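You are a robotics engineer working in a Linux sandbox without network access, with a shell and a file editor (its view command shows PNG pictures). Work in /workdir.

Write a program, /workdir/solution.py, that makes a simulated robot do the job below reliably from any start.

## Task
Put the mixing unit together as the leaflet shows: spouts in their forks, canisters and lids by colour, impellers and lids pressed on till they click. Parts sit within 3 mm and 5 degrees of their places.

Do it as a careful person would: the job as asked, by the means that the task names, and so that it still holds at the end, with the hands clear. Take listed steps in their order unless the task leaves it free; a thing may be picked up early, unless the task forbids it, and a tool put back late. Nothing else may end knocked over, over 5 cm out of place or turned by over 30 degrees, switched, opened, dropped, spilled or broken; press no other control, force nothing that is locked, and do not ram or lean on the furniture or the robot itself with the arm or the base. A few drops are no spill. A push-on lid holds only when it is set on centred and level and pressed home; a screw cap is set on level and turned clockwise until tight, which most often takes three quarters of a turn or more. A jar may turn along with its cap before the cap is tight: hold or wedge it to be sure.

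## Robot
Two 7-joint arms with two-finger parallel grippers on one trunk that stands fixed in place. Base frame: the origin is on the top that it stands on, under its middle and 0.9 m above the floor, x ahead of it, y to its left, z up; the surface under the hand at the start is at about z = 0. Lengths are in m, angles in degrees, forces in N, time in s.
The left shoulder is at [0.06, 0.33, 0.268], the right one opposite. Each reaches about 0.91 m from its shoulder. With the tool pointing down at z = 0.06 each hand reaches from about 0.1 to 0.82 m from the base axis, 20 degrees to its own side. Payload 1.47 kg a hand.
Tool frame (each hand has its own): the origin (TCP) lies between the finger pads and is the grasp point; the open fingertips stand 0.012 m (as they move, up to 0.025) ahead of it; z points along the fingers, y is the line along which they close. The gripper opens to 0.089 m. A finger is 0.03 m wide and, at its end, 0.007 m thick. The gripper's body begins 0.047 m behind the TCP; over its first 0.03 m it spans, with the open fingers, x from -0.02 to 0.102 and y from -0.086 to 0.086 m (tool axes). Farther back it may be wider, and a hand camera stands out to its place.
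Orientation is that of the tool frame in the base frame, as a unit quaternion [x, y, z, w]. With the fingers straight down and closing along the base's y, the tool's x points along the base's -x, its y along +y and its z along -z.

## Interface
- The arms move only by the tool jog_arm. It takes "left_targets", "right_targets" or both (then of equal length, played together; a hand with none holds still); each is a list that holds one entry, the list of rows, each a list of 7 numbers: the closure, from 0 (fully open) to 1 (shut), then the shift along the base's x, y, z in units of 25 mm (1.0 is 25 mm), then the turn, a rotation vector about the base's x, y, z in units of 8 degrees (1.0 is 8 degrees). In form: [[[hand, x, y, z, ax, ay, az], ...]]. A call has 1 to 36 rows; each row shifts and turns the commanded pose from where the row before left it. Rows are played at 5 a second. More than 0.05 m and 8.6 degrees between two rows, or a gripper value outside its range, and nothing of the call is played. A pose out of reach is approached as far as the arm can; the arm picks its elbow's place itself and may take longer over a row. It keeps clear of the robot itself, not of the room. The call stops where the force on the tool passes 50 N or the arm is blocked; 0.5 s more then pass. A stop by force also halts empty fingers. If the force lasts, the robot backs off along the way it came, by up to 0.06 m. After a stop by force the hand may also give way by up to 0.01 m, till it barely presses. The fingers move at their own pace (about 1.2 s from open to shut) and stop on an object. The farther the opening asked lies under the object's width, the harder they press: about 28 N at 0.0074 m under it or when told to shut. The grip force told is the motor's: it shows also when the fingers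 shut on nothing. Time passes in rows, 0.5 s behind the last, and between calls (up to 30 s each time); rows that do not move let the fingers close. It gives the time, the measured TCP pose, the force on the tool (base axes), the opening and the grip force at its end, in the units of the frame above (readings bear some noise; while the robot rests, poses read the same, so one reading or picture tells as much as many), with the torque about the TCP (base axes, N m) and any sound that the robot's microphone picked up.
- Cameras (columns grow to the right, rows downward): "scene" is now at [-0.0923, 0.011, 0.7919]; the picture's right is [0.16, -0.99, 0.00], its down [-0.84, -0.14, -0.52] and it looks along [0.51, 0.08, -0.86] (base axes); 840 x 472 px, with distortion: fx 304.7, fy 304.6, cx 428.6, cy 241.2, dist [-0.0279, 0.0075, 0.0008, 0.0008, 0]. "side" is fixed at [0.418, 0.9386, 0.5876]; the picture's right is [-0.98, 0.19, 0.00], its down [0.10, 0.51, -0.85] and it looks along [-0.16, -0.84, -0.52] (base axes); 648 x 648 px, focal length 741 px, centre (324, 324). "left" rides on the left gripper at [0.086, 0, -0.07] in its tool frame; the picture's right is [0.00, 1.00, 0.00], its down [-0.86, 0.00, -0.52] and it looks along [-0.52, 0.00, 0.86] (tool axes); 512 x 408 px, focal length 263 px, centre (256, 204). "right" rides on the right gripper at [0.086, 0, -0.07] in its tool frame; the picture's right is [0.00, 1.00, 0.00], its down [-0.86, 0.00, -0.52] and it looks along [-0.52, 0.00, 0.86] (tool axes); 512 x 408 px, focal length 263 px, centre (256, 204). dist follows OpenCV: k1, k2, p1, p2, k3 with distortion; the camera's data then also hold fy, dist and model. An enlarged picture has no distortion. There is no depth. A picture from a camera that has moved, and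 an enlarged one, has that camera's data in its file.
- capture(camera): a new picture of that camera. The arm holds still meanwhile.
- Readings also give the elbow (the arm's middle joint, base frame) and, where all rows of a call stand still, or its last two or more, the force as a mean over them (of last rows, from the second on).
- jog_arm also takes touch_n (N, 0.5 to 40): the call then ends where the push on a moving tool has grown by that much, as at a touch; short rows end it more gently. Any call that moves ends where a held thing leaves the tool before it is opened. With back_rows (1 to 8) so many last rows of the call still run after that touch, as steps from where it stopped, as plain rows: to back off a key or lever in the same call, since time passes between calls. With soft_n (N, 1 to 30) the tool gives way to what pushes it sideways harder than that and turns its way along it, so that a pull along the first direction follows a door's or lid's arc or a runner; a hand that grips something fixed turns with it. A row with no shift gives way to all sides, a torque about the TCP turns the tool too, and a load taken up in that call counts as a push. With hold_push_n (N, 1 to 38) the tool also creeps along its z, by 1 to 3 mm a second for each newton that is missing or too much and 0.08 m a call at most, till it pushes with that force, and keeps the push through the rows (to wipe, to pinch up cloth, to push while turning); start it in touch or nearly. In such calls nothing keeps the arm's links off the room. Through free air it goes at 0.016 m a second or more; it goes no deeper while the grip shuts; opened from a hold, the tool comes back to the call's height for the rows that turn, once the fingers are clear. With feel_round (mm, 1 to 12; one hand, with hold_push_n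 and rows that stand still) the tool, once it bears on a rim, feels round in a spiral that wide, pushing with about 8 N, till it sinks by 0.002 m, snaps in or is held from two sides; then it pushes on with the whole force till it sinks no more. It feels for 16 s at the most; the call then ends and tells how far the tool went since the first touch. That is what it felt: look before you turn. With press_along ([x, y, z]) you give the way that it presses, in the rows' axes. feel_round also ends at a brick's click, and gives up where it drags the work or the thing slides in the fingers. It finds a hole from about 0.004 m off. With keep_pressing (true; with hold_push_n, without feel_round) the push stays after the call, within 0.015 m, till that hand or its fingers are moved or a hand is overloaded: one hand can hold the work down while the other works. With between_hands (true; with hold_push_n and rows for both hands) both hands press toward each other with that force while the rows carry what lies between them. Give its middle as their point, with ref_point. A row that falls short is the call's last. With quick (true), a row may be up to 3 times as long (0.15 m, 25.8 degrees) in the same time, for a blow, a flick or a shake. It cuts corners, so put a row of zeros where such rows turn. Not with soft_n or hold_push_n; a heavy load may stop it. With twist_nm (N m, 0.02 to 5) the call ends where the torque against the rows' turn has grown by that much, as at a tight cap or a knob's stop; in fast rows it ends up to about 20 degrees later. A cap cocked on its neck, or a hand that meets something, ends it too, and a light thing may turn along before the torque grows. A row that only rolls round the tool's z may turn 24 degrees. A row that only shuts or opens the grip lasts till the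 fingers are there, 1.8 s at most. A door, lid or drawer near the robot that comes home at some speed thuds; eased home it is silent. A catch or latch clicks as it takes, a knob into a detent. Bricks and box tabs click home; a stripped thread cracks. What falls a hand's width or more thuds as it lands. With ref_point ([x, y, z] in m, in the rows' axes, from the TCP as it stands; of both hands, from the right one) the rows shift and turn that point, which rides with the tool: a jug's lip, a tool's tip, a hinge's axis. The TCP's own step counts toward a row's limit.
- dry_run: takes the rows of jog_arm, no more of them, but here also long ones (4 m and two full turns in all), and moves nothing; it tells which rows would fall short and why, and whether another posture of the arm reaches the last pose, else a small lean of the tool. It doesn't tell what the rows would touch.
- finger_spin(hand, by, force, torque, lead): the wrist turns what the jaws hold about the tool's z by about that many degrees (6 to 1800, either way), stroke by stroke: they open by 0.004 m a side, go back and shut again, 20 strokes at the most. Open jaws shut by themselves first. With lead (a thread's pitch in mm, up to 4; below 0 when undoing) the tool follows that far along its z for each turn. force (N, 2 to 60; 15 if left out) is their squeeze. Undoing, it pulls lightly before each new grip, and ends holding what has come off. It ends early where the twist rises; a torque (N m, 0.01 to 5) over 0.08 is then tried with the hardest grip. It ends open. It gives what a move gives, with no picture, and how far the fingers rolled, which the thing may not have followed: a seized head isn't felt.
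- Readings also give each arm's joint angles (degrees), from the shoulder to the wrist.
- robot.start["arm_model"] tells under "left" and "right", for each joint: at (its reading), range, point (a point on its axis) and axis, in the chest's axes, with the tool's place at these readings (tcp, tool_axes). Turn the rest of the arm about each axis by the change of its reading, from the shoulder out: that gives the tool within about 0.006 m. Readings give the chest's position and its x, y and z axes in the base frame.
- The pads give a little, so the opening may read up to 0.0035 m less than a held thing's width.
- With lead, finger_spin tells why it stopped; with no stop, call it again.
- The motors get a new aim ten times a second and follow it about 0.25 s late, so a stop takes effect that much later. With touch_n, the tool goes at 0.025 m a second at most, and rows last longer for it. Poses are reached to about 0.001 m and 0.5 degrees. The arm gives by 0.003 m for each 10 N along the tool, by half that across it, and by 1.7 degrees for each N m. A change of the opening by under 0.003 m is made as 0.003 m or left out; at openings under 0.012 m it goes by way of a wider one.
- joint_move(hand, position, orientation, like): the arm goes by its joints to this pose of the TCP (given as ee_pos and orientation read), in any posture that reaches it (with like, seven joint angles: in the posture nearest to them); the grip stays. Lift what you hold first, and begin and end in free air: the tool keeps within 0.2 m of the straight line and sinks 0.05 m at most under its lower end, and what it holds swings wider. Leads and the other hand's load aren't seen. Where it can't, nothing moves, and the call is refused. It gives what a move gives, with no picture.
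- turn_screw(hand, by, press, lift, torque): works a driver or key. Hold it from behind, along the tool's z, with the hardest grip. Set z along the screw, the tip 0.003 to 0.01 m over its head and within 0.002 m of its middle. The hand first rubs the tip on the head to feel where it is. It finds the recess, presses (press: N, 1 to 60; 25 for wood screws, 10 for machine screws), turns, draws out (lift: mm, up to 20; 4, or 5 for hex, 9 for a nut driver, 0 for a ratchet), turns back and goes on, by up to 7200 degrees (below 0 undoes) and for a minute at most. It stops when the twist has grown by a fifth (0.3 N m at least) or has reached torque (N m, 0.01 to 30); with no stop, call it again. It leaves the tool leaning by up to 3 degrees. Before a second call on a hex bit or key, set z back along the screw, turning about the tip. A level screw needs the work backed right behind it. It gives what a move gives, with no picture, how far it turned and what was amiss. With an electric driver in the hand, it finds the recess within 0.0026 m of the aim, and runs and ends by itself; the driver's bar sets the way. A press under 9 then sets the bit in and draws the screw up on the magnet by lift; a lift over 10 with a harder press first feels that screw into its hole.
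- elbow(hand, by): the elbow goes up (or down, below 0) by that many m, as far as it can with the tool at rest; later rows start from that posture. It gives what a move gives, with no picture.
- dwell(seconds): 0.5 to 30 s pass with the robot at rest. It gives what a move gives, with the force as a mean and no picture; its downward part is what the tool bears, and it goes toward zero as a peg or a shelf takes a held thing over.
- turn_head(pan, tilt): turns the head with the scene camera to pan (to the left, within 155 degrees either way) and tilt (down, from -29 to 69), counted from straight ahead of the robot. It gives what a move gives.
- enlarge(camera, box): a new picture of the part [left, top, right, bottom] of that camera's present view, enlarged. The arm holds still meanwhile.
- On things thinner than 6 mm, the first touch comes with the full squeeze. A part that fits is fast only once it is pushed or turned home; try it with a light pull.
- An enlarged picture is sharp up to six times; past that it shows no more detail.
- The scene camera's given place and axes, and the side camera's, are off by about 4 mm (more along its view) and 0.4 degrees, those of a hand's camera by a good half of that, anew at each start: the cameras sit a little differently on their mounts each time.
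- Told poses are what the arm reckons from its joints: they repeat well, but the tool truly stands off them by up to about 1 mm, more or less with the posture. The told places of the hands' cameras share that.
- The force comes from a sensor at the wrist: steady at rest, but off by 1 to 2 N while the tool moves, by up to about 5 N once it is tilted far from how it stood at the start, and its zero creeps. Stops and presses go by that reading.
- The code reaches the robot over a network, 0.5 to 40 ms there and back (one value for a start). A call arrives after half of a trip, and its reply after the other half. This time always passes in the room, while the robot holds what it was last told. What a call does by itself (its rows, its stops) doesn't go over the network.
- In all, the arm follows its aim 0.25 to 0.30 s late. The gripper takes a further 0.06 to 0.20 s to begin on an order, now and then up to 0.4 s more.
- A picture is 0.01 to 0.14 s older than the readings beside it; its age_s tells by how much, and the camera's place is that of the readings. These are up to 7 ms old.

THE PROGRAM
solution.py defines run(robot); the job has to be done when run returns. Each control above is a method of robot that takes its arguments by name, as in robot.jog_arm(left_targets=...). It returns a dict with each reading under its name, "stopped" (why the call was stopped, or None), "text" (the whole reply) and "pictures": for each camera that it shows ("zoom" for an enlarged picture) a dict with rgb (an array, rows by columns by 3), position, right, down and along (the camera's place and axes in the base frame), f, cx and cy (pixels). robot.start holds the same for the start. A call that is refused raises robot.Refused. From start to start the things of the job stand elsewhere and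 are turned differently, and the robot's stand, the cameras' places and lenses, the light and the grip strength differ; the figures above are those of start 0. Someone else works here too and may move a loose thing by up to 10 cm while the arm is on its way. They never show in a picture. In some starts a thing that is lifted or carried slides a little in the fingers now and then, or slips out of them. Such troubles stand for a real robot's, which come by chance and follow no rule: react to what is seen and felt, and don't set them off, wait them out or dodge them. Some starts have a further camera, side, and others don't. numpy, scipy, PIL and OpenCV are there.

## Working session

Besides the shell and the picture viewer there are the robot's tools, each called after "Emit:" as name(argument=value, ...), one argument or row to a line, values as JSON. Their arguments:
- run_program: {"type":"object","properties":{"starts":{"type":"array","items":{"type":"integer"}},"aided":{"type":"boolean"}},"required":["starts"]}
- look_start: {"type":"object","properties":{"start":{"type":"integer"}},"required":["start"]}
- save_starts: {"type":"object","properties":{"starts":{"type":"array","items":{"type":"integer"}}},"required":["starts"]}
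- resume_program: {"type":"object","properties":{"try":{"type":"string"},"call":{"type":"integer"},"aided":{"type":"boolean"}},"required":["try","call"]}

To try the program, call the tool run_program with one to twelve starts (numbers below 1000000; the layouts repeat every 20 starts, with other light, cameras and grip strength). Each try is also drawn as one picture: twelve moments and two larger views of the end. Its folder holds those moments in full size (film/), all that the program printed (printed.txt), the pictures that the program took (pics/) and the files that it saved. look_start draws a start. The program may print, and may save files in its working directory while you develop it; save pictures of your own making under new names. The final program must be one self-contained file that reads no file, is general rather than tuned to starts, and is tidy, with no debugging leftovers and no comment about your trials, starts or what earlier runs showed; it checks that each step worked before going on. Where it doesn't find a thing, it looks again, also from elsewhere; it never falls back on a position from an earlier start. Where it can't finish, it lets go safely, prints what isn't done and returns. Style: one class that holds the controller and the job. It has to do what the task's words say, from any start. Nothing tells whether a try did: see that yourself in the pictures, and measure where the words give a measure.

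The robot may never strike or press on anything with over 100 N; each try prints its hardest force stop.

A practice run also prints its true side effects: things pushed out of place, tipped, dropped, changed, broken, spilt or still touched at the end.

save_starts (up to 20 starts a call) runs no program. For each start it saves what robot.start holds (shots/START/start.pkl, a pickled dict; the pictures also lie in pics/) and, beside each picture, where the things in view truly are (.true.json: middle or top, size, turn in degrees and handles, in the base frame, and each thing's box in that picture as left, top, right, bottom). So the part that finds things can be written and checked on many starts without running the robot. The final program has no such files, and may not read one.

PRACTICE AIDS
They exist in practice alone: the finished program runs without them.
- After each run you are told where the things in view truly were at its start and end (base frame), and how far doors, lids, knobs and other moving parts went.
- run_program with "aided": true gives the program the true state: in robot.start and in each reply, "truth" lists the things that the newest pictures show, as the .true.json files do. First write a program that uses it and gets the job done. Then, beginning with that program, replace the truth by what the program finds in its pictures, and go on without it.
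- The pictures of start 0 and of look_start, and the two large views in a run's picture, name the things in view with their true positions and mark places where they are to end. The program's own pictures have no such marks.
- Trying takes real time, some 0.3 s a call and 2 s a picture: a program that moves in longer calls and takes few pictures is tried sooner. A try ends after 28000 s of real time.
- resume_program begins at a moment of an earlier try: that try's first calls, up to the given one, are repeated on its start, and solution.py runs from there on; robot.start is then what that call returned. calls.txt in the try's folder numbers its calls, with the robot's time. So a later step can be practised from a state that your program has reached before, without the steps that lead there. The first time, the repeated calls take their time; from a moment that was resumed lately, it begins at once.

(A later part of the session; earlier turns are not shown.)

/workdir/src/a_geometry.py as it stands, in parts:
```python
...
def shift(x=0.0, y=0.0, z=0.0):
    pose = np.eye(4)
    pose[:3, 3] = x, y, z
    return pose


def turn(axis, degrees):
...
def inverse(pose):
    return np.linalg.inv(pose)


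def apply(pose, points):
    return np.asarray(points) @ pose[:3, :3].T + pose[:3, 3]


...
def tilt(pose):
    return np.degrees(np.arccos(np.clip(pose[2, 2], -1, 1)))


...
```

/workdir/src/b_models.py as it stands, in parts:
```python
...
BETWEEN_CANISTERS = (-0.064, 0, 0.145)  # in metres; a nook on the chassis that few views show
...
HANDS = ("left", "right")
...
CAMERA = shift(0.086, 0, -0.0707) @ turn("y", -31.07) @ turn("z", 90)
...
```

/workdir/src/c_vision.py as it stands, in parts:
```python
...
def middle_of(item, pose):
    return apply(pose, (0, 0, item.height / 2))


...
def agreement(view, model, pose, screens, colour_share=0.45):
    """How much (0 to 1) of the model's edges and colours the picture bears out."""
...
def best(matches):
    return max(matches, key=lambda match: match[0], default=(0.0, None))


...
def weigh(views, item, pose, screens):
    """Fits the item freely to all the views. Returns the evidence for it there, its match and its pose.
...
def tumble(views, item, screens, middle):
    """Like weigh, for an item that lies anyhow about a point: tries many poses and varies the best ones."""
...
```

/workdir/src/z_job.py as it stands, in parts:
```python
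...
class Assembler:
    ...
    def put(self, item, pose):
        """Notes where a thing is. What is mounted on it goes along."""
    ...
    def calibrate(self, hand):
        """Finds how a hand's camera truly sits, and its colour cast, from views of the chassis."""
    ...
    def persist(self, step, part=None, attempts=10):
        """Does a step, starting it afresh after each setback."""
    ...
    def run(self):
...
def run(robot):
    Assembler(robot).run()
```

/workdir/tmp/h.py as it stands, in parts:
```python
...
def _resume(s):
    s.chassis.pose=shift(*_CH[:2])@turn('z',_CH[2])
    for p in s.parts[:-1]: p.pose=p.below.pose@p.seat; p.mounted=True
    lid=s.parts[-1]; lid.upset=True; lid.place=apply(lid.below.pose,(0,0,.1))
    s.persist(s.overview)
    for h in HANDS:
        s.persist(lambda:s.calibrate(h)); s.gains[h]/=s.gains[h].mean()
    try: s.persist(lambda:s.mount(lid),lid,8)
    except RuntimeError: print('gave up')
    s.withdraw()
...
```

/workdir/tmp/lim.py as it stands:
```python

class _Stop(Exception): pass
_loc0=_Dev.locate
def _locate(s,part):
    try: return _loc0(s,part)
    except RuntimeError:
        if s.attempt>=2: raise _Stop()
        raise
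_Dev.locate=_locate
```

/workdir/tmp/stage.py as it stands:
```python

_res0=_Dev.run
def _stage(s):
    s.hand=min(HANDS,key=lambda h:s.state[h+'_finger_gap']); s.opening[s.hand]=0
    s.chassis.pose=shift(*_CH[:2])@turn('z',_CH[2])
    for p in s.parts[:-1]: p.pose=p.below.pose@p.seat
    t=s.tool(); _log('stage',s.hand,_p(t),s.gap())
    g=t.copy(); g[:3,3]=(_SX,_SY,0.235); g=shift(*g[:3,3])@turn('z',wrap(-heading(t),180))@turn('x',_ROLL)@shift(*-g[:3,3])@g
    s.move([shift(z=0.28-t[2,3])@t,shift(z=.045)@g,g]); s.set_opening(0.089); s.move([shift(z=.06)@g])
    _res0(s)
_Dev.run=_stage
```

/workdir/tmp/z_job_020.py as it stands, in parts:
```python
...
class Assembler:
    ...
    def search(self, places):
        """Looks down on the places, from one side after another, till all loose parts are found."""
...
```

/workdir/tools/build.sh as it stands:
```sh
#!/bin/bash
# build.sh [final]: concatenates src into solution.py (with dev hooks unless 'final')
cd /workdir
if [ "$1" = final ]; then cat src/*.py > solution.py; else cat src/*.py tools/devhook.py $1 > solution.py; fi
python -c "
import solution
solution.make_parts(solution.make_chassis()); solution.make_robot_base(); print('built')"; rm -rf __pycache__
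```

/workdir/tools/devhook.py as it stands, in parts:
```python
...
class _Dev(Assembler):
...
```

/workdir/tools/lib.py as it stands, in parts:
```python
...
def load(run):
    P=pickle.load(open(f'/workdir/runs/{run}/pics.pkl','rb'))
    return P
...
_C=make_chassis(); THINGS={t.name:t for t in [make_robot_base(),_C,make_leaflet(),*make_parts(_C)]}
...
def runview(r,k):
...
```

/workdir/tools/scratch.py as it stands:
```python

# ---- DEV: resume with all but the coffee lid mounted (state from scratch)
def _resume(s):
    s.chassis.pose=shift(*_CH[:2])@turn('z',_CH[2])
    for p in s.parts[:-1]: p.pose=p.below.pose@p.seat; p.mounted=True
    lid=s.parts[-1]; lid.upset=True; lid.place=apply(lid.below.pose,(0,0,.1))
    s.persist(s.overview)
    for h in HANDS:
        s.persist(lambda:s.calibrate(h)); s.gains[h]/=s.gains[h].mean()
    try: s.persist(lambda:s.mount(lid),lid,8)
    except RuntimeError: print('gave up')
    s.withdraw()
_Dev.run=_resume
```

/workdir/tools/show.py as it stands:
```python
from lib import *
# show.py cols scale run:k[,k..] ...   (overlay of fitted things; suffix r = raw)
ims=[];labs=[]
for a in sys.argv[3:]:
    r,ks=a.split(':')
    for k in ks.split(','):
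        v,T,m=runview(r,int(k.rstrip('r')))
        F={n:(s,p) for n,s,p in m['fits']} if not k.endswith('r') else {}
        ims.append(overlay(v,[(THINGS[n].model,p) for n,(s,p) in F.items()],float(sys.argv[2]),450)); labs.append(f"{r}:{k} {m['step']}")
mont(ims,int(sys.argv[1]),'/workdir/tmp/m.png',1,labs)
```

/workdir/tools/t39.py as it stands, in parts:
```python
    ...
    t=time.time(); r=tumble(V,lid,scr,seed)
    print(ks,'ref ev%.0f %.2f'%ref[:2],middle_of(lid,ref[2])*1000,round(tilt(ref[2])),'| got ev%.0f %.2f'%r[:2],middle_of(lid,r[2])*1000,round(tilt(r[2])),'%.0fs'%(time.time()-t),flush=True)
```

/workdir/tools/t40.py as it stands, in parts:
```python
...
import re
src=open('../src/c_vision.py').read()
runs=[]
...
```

```bash
cd /workdir; d=$(ls -d runs/*_start136 | tail -1); echo $d; grep -v "^  #\|reg " $d/log.txt | cut -c1-130 | tail -70
```

```text
runs/044_start136
    tumble coffee lid seed [374.0, 122.0, 214.0] ev 12 0.39 (335.3,111.4,185.6 h179.6 t11.5) T169 11.7s
 examine coffee lid left
    tumble coffee lid seed [334.0, 159.0, 145.0] ev -16 0.26 (328.1,137.2,148.4 h178.5 t83.9) T84 15.1s
    tumble coffee lid seed [288.0, 142.0, 154.0] ev 5 0.33 (327.9,142.9,146.0 h179.5 t66.8) T67 19.5s
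    tumble coffee lid seed [324.0, 122.0, 194.0] ev 18 0.42 (335.1,109.0,186.9 h178.8 t4.3) T176 14.3s
    tumble coffee lid seed [344.0, 150.0, 162.0] ev 17 0.43 (326.7,129.9,148.0 h178.5 t79.0) T101 14.5s
 examine coffee lid left
    tumble coffee lid seed [327.0, 137.0, 147.0] ev 17 0.33 (328.0,137.4,144.9 h179.5 t85.3) T85 17.9s
    tumble coffee lid seed [420.0, 294.0, 198.0] ev -7 0.16 (408.0,297.2,226.4 h-170.7 t69.7) T70 6.2s
    tumble coffee lid seed [304.0, 166.0, 190.0] ev -14 0.24 (339.8,138.3,184.5 h-162.8 t53.9) T126 14.9s
    tumble coffee lid seed [340.0, 202.0, 238.0] ev -36 0.15 (348.4,187.7,202.8 h-12.0 t46.7) T47 9.4s
    tumble coffee lid seed [264.0, 158.0, 74.0] ev -10 0.19 (265.8,120.8,105.1 h-40.8 t82.9) T83 22.9s
    tumble coffee lid seed [300.0, 186.0, 258.0] ev -40 0.14 (344.8,195.9,211.4 h126.9 t52.6) T53 8.1s
    tumble coffee lid seed [284.0, 242.0, 250.0] ev -0 0.06 (276.7,268.9,251.0 h-152.3 t53.9) T126 8.1s
    tumble coffee lid seed [284.0, 118.0, 218.0] ev 14 0.38 (337.6,111.1,175.1 h-0.2 t3.2) T3 9.0s
    tumble coffee lid seed [694.0, 358.0, 78.0] ev 6 0.52 (720.1,382.5,70.9 h169.8 t53.7) T54 5.8s
 examine coffee lid left
    tumble coffee lid seed [719.0, 377.0, 75.0] ev -11 0.18 (695.7,368.3,93.7 h-105.2 t89.0) T91 7.5s
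    tumble coffee lid seed [670.0, 158.0, 222.0] ev -2 0.24 (681.7,139.5,226.6 h93.6 t67.1) T113 5.8s
    tumble coffee lid seed [738.0, 370.0, 70.0] ev 6 0.52 (720.0,382.4,70.7 h170.3 t52.5) T52 5.8s
 examine coffee lid left
    tumble coffee lid seed [719.0, 377.0, 75.0] ev -14 0.13 (693.1,344.1,95.4 h-29.6 t89.5) T90 8.2s
    tumble coffee lid seed [682.0, 314.0, 86.0] ev 4 0.46 (720.7,378.5,72.0 h165.3 t47.5) T47 7.1s
 examine coffee lid left
    tumble coffee lid seed [719.0, 373.0, 77.0] ev -10 0.15 (692.2,343.3,96.0 h-116.0 t88.6) T89 7.8s
    tumble coffee lid seed [694.0, 370.0, 34.0] ev 1 0.39 (680.5,403.6,38.7 h65.4 t89.2) T91 7.0s
    tumble coffee lid seed [546.0, 214.0, 26.0] ev -30 0.12 (563.3,215.9,6.4 h2.2 t1.4) T1 8.1s
    tumble coffee lid seed [726.0, 326.0, 86.0] ev 6 0.53 (720.0,381.5,70.4 h169.8 t49.1) T49 7.0s
 examine coffee lid left
    tumble coffee lid seed [719.0, 376.0, 75.0] ev -10 0.13 (693.5,364.6,97.2 h-51.0 t89.6) T90 8.7s
    tumble coffee lid seed [682.0, 158.0, 178.0] ev -0 0.15 (684.5,179.7,162.7 h-89.6 t46.9) T133 7.7s
    tumble coffee lid seed [686.0, 270.0, 70.0] ev -6 0.25 (711.6,319.6,44.4 h170.0 t36.9) T37 8.2s
    tumble coffee lid seed [686.0, 242.0, 34.0] ev -13 0.22 (693.8,252.5,53.4 h-122.4 t87.1) T93 8.3s
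Traceback (most recent call last):
  File "solution.py", line 1884, in _locate
    try: return _loc0(s,part)
                ~~~~~^^^^^^^^
  File "solution.py", line 1420, in locate
    raise RuntimeError("it is not to be seen")
RuntimeError: it is not to be seen

During handling of the above exception, another exception occurred:

Traceback (most recent call last):
  File "solution.py", line 1863, in run
    try: A.run()
         ~~~~~^^
  File "solution.py", line 1898, in _stage
    _res0(s)
    ~~~~~^^^
  File "solution.py", line 1876, in _resume
    try: s.persist(lambda:s.mount(lid),lid,8)
         ~~~~~~~~~^^^^^^^^^^^^^^^^^^^^^^^^^^^
  File "solution.py", line 1760, in persist
    return step()
  File "solution.py", line 1876, in <lambda>
    try: s.persist(lambda:s.mount(lid),lid,8)
                          ~~~~~~~^^^^^
  File "solution.py", line 1845, in f
    try: r=getattr(Assembler,name)(s,*a,**k)
           ~~~~~~~~~~~~~~~~~~~~~~~^^^^^^^^^^
  File "solution.py", line 1721, in mount
    self.locate(part)
    ~~~~~~~~~~~^^^^^^
  File "solution.py", line 1886, in _locate
    if s.attempt>=2: raise _Stop()
                     ^^^^^^^^^^^^^
<run_path>._Stop

END mounted 12 sim 1421.6 real 1913 cpu 1201
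```

```bash
cd /workdir; grep "pic \|examine\|hunt\|seed \[334.0, 1[56].*145.0" runs/044_start136/log.txt | cut -c1-110 | grep -B4 "tumble"; python - <<'E'
import re,subprocess
L=open('runs/044_start136/log.txt').read().split('\n'); ks=[];out=[]
for l in L:
    m=re.match(r'\s+#\d+ pic (\d+)',l)
    if m: ks.append(m[1])
    if re.search(r'seed \[334.0, 1[56]\d.0, 145.0',l): out+=ks[-3:]
print(out); subprocess.run(['python','tools/show.py','3','0.9','044_start136:'+','.join(out)])
E
```

```text
 examine coffee lid left
  #44 pic 11 left f752
  #47 pic 12 left f756
  #50 pic 13 left f732
    tumble coffee lid seed [334.0, 160.0, 145.0] ev -27 0.22 (332.5,130.9,151.9 h179.1 t82.2) T98 17.0s
--
 examine coffee lid left
  #101 pic 30 left f756
  #104 pic 31 left f748
  #107 pic 32 left f783
    tumble coffee lid seed [334.0, 159.0, 145.0] ev -4 0.29 (327.8,137.1,146.4 h178.6 t84.0) T84 17.5s
--
 examine coffee lid left
  #140 pic 43 left f756
  #143 pic 44 left f756
  #146 pic 45 left f732
    tumble coffee lid seed [334.0, 159.0, 145.0] ev -16 0.26 (328.1,137.2,148.4 h178.5 t83.9) T84 15.1s
['11', '12', '13', '30', '31', '32', '43', '44', '45']
```

View /workdir/tmp/m.png

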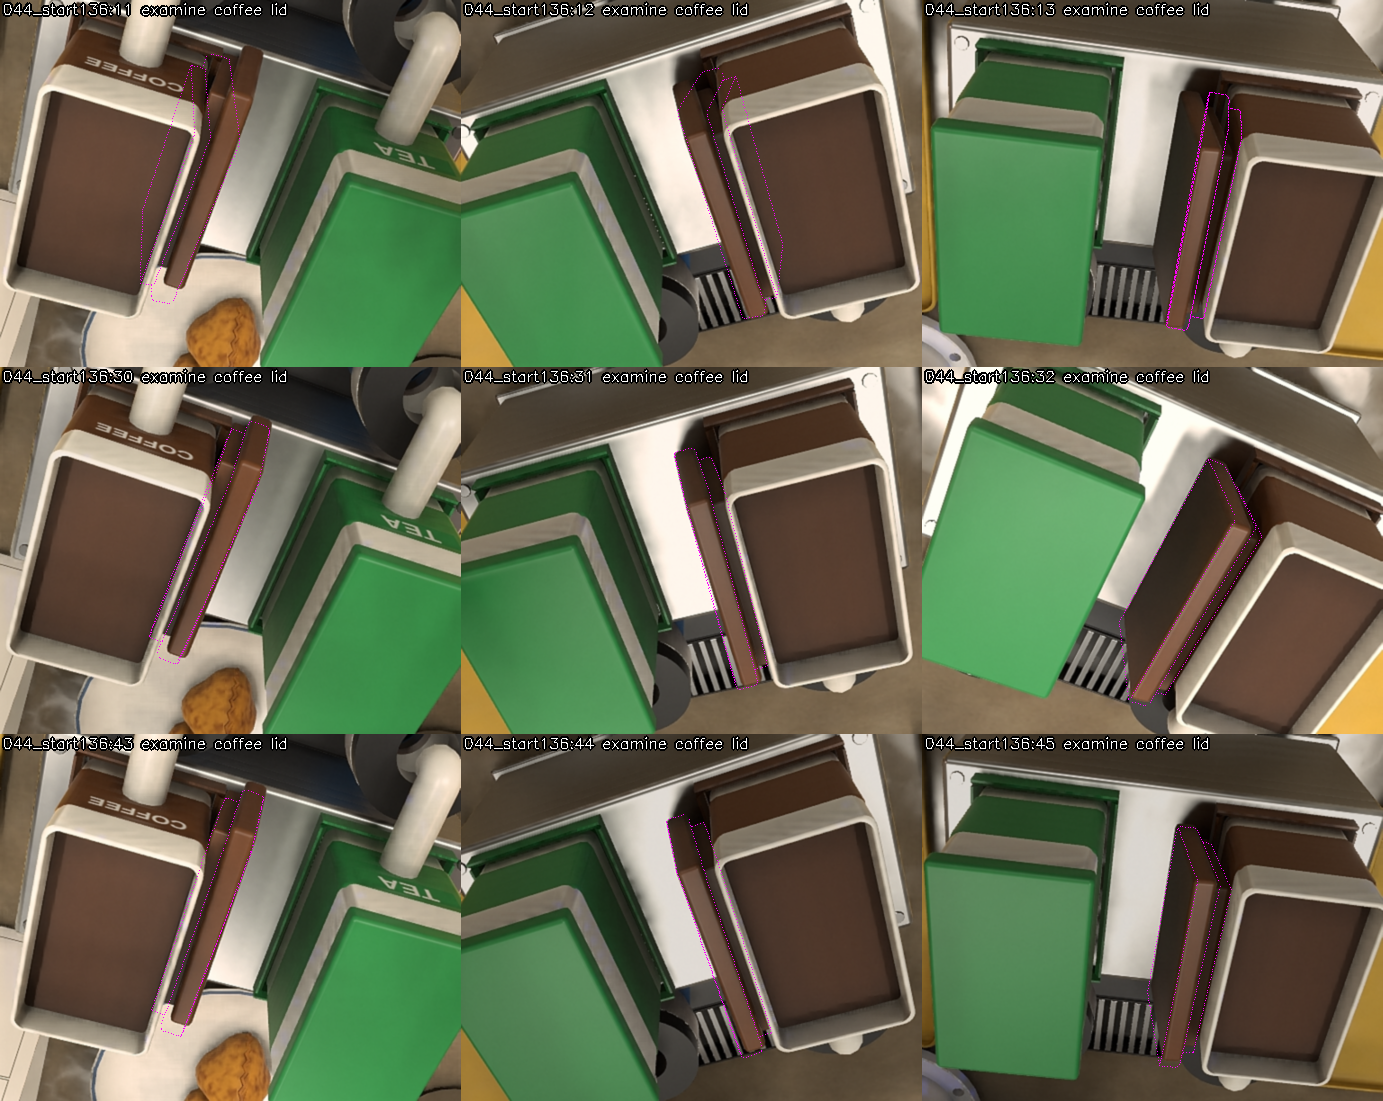

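```bash
cd /workdir/tools; export OMP_NUM_THREADS=1; grep corr ../runs/044_start136/log.txt | cut -c1-100; cat > t42.py <<'E'
from lib import *
src=open('../src/c_vision.py').read()
for a in sys.argv[1:]:
    x,y=a.split('=>'); assert x in src,x; src=src.replace(x,y)
exec(src)
lid=copy.copy(THINGS['coffee lid']); true=np.array([.327,.145,.143])
for ks in ((11,12,13),(30,31,32),(43,44,45),(40,41,42),(8,9,10)):
    V=[runview('044_start136',k) for k in ks]; scr=list(V[0][1].values()); V=[v[0] for v in V]
    ref=best(weigh(V,lid,shift(*true)@turn('x',-a)@shift(z=-.0075),scr) for a in (80,85,90))
    print(ks,'f%.0f'%V[0].f,'ref ev%.0f %.2f'%ref[:2],middle_of(lid,ref[2])*1000,round(tilt(ref[2])),['%.2f/%.2f'%(agreement(v,lid.model,ref[2],scr,0),agreement(v,lid.model,ref[2],scr,.7)) for v in V],end=' ')
    if os.environ.get('T'):
        t=time.time(); r=tumble(V,lid,scr,np.array([.334,.16,.145])); print('| got ev%.0f %.2f'%r[:2],middle_of(lid,r[2])*1000,round(tilt(r[2])),'%.0fs'%(time.time()-t),end='')
    print(flush=True)
E
python t42.py
```

```text
    corr [1.0 2.8 3.5 -0.1 0.0 -0.1] chassis (269.9,160.3,0.0 h-179.8 t0.0) {'scene': [1.03, 1.01, 0
    corr [2.5 0.4 1.0 -0.2 0.0 -0.1] chassis (269.8,160.4,0.0 h179.9 t0.0) {'scene': [1.03, 1.01, 0.
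(11, 12, 13) f752 ref ev43 0.40 [327.67 144.79 145.09] 85 ['0.39/0.36', '0.50/0.44', '0.53/0.42'] 
(30, 31, 32) f756 ref ev2 0.30 [328.01 144.62 147.31] 84 ['0.34/0.28', '0.45/0.37', '0.38/0.27'] 
(43, 44, 45) f756 ref ev4 0.31 [328.58 144.51 149.09] 84 ['0.23/0.19', '0.55/0.46', '0.36/0.29'] 
(40, 41, 42) f269 ref ev12 0.38 [326.92 145.28 146.59] 84 ['0.79/0.54', '0.90/0.27', '0.45/0.33'] 
(8, 9, 10) f269 ref ev8 0.37 [326.54 145.01 143.37] 83 ['0.68/0.52', '0.59/0.36', '0.58/0.31'] 
```

```bash
cd /workdir/tools; export OMP_NUM_THREADS=1; python - <<'E'
s=open('t42.py').read()
s=s.replace("for ks in","C={m['cam']:inverse(m['tool']@CAMERA)@m['pose'] for m in load('038_start136') if m['cam'] in HANDS}\nfor ks in",1)
s=s.replace("scr=list(V[0][1].values()); V=","scr=list(V[0][1].values())\n    for v,_,m in V: v.pose=m['tool']@CAMERA@C[m['cam']]\n    V=")
open('t42.py','w').write(s)
E
T=1 python t42.py
```

```text
(11, 12, 13) f752 ref ev118 0.59 [326.67 145.2  143.  ] 84 ['0.62/0.58', '0.61/0.56', '0.76/0.62'] | got ev114 0.58 [326.65 145.2  143.  ] 84 16s
(30, 31, 32) f756 ref ev124 0.57 [326.59 144.98 143.28] 84 ['0.62/0.56', '0.84/0.71', '0.67/0.48'] | got ev128 0.58 [326.57 144.98 143.29] 84 16s
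(43, 44, 45) f756 ref ev69 0.46 [326.85 145.28 144.01] 84 ['0.47/0.41', '0.71/0.61', '0.44/0.37'] | got ev62 0.44 [326.86 145.26 144.22] 84 16s
(40, 41, 42) f269 ref ev32 0.52 [327.78 145.52 143.37] 84 ['0.88/0.66', '0.00/0.00', '0.70/0.51'] | got ev32 0.52 [327.78 145.52 143.37] 84 15s
(8, 9, 10) f269 ref ev23 0.51 [326.83 145.21 143.14] 84 ['0.91/0.67', '0.89/0.59', '0.80/0.44'] | got ev14 0.44 [325.24 141.97 142.28] 90 16s
```

```bash
cd /workdir/tools; python - <<'E'
from lib import *
P=load('038_start136')
C={m['cam']:(inverse(m['tool']@CAMERA)@m['pose']).round(7).tolist() for m in P if m['cam'] in HANDS}
G={m['cam']:m['gains'].round(3).tolist() for m in P if m['cam'] in HANDS}
ch=P[-1]['things']['chassis'].round(7).tolist()
s=open('scratch.py').read().replace("s.persist(lambda:s.calibrate(h)); s.gains[h]/=s.gains[h].mean()","s.correction[h]=np.array(_C[h]); s.gains[h]=np.array(_G[h]); s.put(s.chassis,np.array(_CP))")
open('../tmp/scratch136.py','w').write(s+f'_C={C}\n_G={G}\n_CP={ch}\n')
E
cd ..; sed -i 's/s.attempt>=2/s.attempt>=3/' tmp/lim.py; cat >> tmp/lim.py <<'E'
_hunt0=_Dev.hunt
def _hunt(s,part):
    for x in _hunt0(s,part):
        yield x
        if np.allclose(x[0],apply(s.chassis.pose,BETWEEN_CANISTERS)): return
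_Dev.hunt=_hunt
E
(cat tmp/scratch136.py tmp/lim.py tmp/stage.py; echo '_CH=(.27,.16,180);_SX=.332;_SY=.147;_ROLL=0') > tmp/h.py; tools/build.sh tmp/h.py
```

```text
built
```

Emit:
resume_program(
  try="037_start136",
  call=415,
)

```text
start 136: the program ran to its end; ended at 966 s after 135 calls; force stops 0; side effects: none; picture: runs/045_start136/film.png
truly, at the start (base frame, m): mixer chassis middle [0.27, 0.16, 0.063], turned -90.0 degrees; mixer drip pan middle [0.184, 0.432, 0.014], turned -90.0 degrees; blue whipper chamber middle [0.204, -0.03, 0.025], turned -90.0 degrees; white mixer funnel middle [0.293, -0.025, 0.023], turned -90.0 degrees; black steam cover middle [0.38, -0.025, 0.012], turned -90.0 degrees; green tea canister middle [0.331, 0.43, 0.039], turned -90.0 degrees; blue whipper chamber middle [0.204, -0.115, 0.025], turned -90.0 degrees; white mixer funnel middle [0.293, -0.112, 0.023], turned -90.0 degrees; black steam cover middle [0.38, -0.112, 0.012], turned -90.0 degrees; brown coffee canister middle [0.331, 0.343, 0.039], turned -90.0 degrees; red impeller middle [0.19, -0.197, 0.015], turned -90.0 degrees; green canister lid middle [0.36, -0.2, 0.012], turned -90.0 degrees; red impeller middle [0.265, -0.197, 0.015], turned -90.0 degrees; brown canister lid middle [0.355, 0.517, 0.012], turned -90.0 degrees; mixing unit leaflet middle [0.555, -0.13, 0.133], turned -90.0 degrees; yellow draining tray middle [0.28, -0.11, 0.006], turned -90.0 degrees
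truly, at the end (base frame, m): mixer chassis middle [0.27, 0.16, 0.063], turned -90.0 degrees; mixer drip pan middle [0.182, 0.16, 0.018], turned 90.0 degrees; blue whipper chamber middle [0.231, 0.21, 0.061], turned -90.0 degrees; white mixer funnel middle [0.254, 0.11, 0.093], turned 95.0 degrees; black steam cover middle [0.254, 0.109, 0.114], turned 100.0 degrees; green tea canister middle [0.31, 0.21, 0.151], turned -90.0 degrees; blue whipper chamber middle [0.232, 0.11, 0.061], turned -90.0 degrees; white mixer funnel middle [0.252, 0.21, 0.093], turned 70.0 degrees; black steam cover middle [0.252, 0.21, 0.114], turned 70.0 degrees; brown coffee canister middle [0.31, 0.11, 0.151], turned -90.0 degrees; green canister lid middle [0.334, 0.21, 0.188], turned 90.0 degrees; brown canister lid middle [0.335, 0.11, 0.188], turned -90.0 degrees; chai jug middle [0.25, 0.741, 0.05], turned 90.0 degrees; chai glass middle [0.477, 0.676, 0.048], turned 90.0 degrees; chai glass middle [0.476, 0.774, 0.048], turned 93.0 degrees; teaspoon middle [0.36, 0.861, 0.002], turned 105.0 degrees
coffee lid: it slipped out of the fingers
```

```bash
cd /workdir; d=$(ls -d runs/*_start136 | tail -1); echo $d; grep -v "^  #\|reg \|tumble.* 0\.[0-3]. " $d/log.txt | cut -c1-130 | head -90
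```

```text
runs/045_start136
stage left (354.3,517.7,101.0 h-0.2 t0.3) 0.054
 overview  left
    disc leaflet 0.84 (574.0,-132.2,0.0 h179.6 t0.0) 2.9s
    disc chassis 0.35 (275.0,166.5,0.0 h-179.9 t0.0) 4.4s
MOUNT COFFEE LID right
 hunt coffee lid right
    tumble coffee lid seed [334.0, 150.0, 174.0] ev 52 0.67 (332.0,167.5,131.1 h-179.4 t38.9) T39 16.0s
 examine coffee lid left
    tumble coffee lid seed [332.0, 163.0, 137.0] ev 140 0.62 (331.6,154.6,145.6 h179.9 t42.4) T138 20.0s
 take coffee lid left
 approach coffee lid left
 note_clutter coffee lid left
    pick left (331.8,160.8,150.6 h-89.1 t1.4) polar [  0.32 -32.87 -56.22]
    lean 140
 set_down coffee lid left
 let_go  left
 hunt coffee lid left
    tumble coffee lid seed [267.0, 446.0, 26.0] ev 78 0.75 (269.0,444.8,3.3 h88.7 t0.7) T1 8.2s
 examine coffee lid left
    tumble coffee lid seed [269.0, 445.0, 11.0] ev 157 0.62 (269.2,445.4,3.7 h89.0 t0.7) T1 8.4s
 take coffee lid left
 approach coffee lid left
 note_clutter coffee lid left
    pick left (269.0,445.0,30.2 h89.0 t0.0) polar [ 0.24 28.82 60.2 ]
    lean 0
 bring coffee lid left
 !! it slipped out of the fingers
 recover coffee lid left
 stocktake  left
 scan  left
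 scan  left
MOUNT COFFEE LID left
 hunt coffee lid left
    tumble coffee lid seed [335.0, 106.0, 206.0] ev 144 0.87 (329.9,100.7,186.2 h-174.1 t0.2) T0 10.9s
 examine coffee lid left
    tumble coffee lid seed [330.0, 101.0, 194.0] ev 171 0.65 (329.6,100.5,185.5 h-174.3 t0.4) T0 16.2s
 take coffee lid left
 approach coffee lid left
 note_clutter coffee lid left
    pick left (329.6,100.7,213.6 h6.1 t1.0) polar [  0.35 -40.6   46.66]
    lean 1
 bring coffee lid left
 insert coffee lid left
    height 1.55
 let_go  left
 press coffee lid left
END mounted 13 sim 965.6 real 477 cpu 119
```

```bash
cd /workdir; tools/build.sh final; awk 'length>120' solution.py | wc -l; python -m pyflakes solution.py 2>&1 | head; grep -n "open(\|pickle\|truth\|_log" solution.py; rm -rf tmp/src_046; cp -r src tmp/src_046
```

```text
built
0
python3.13: No module named pyflakes
```

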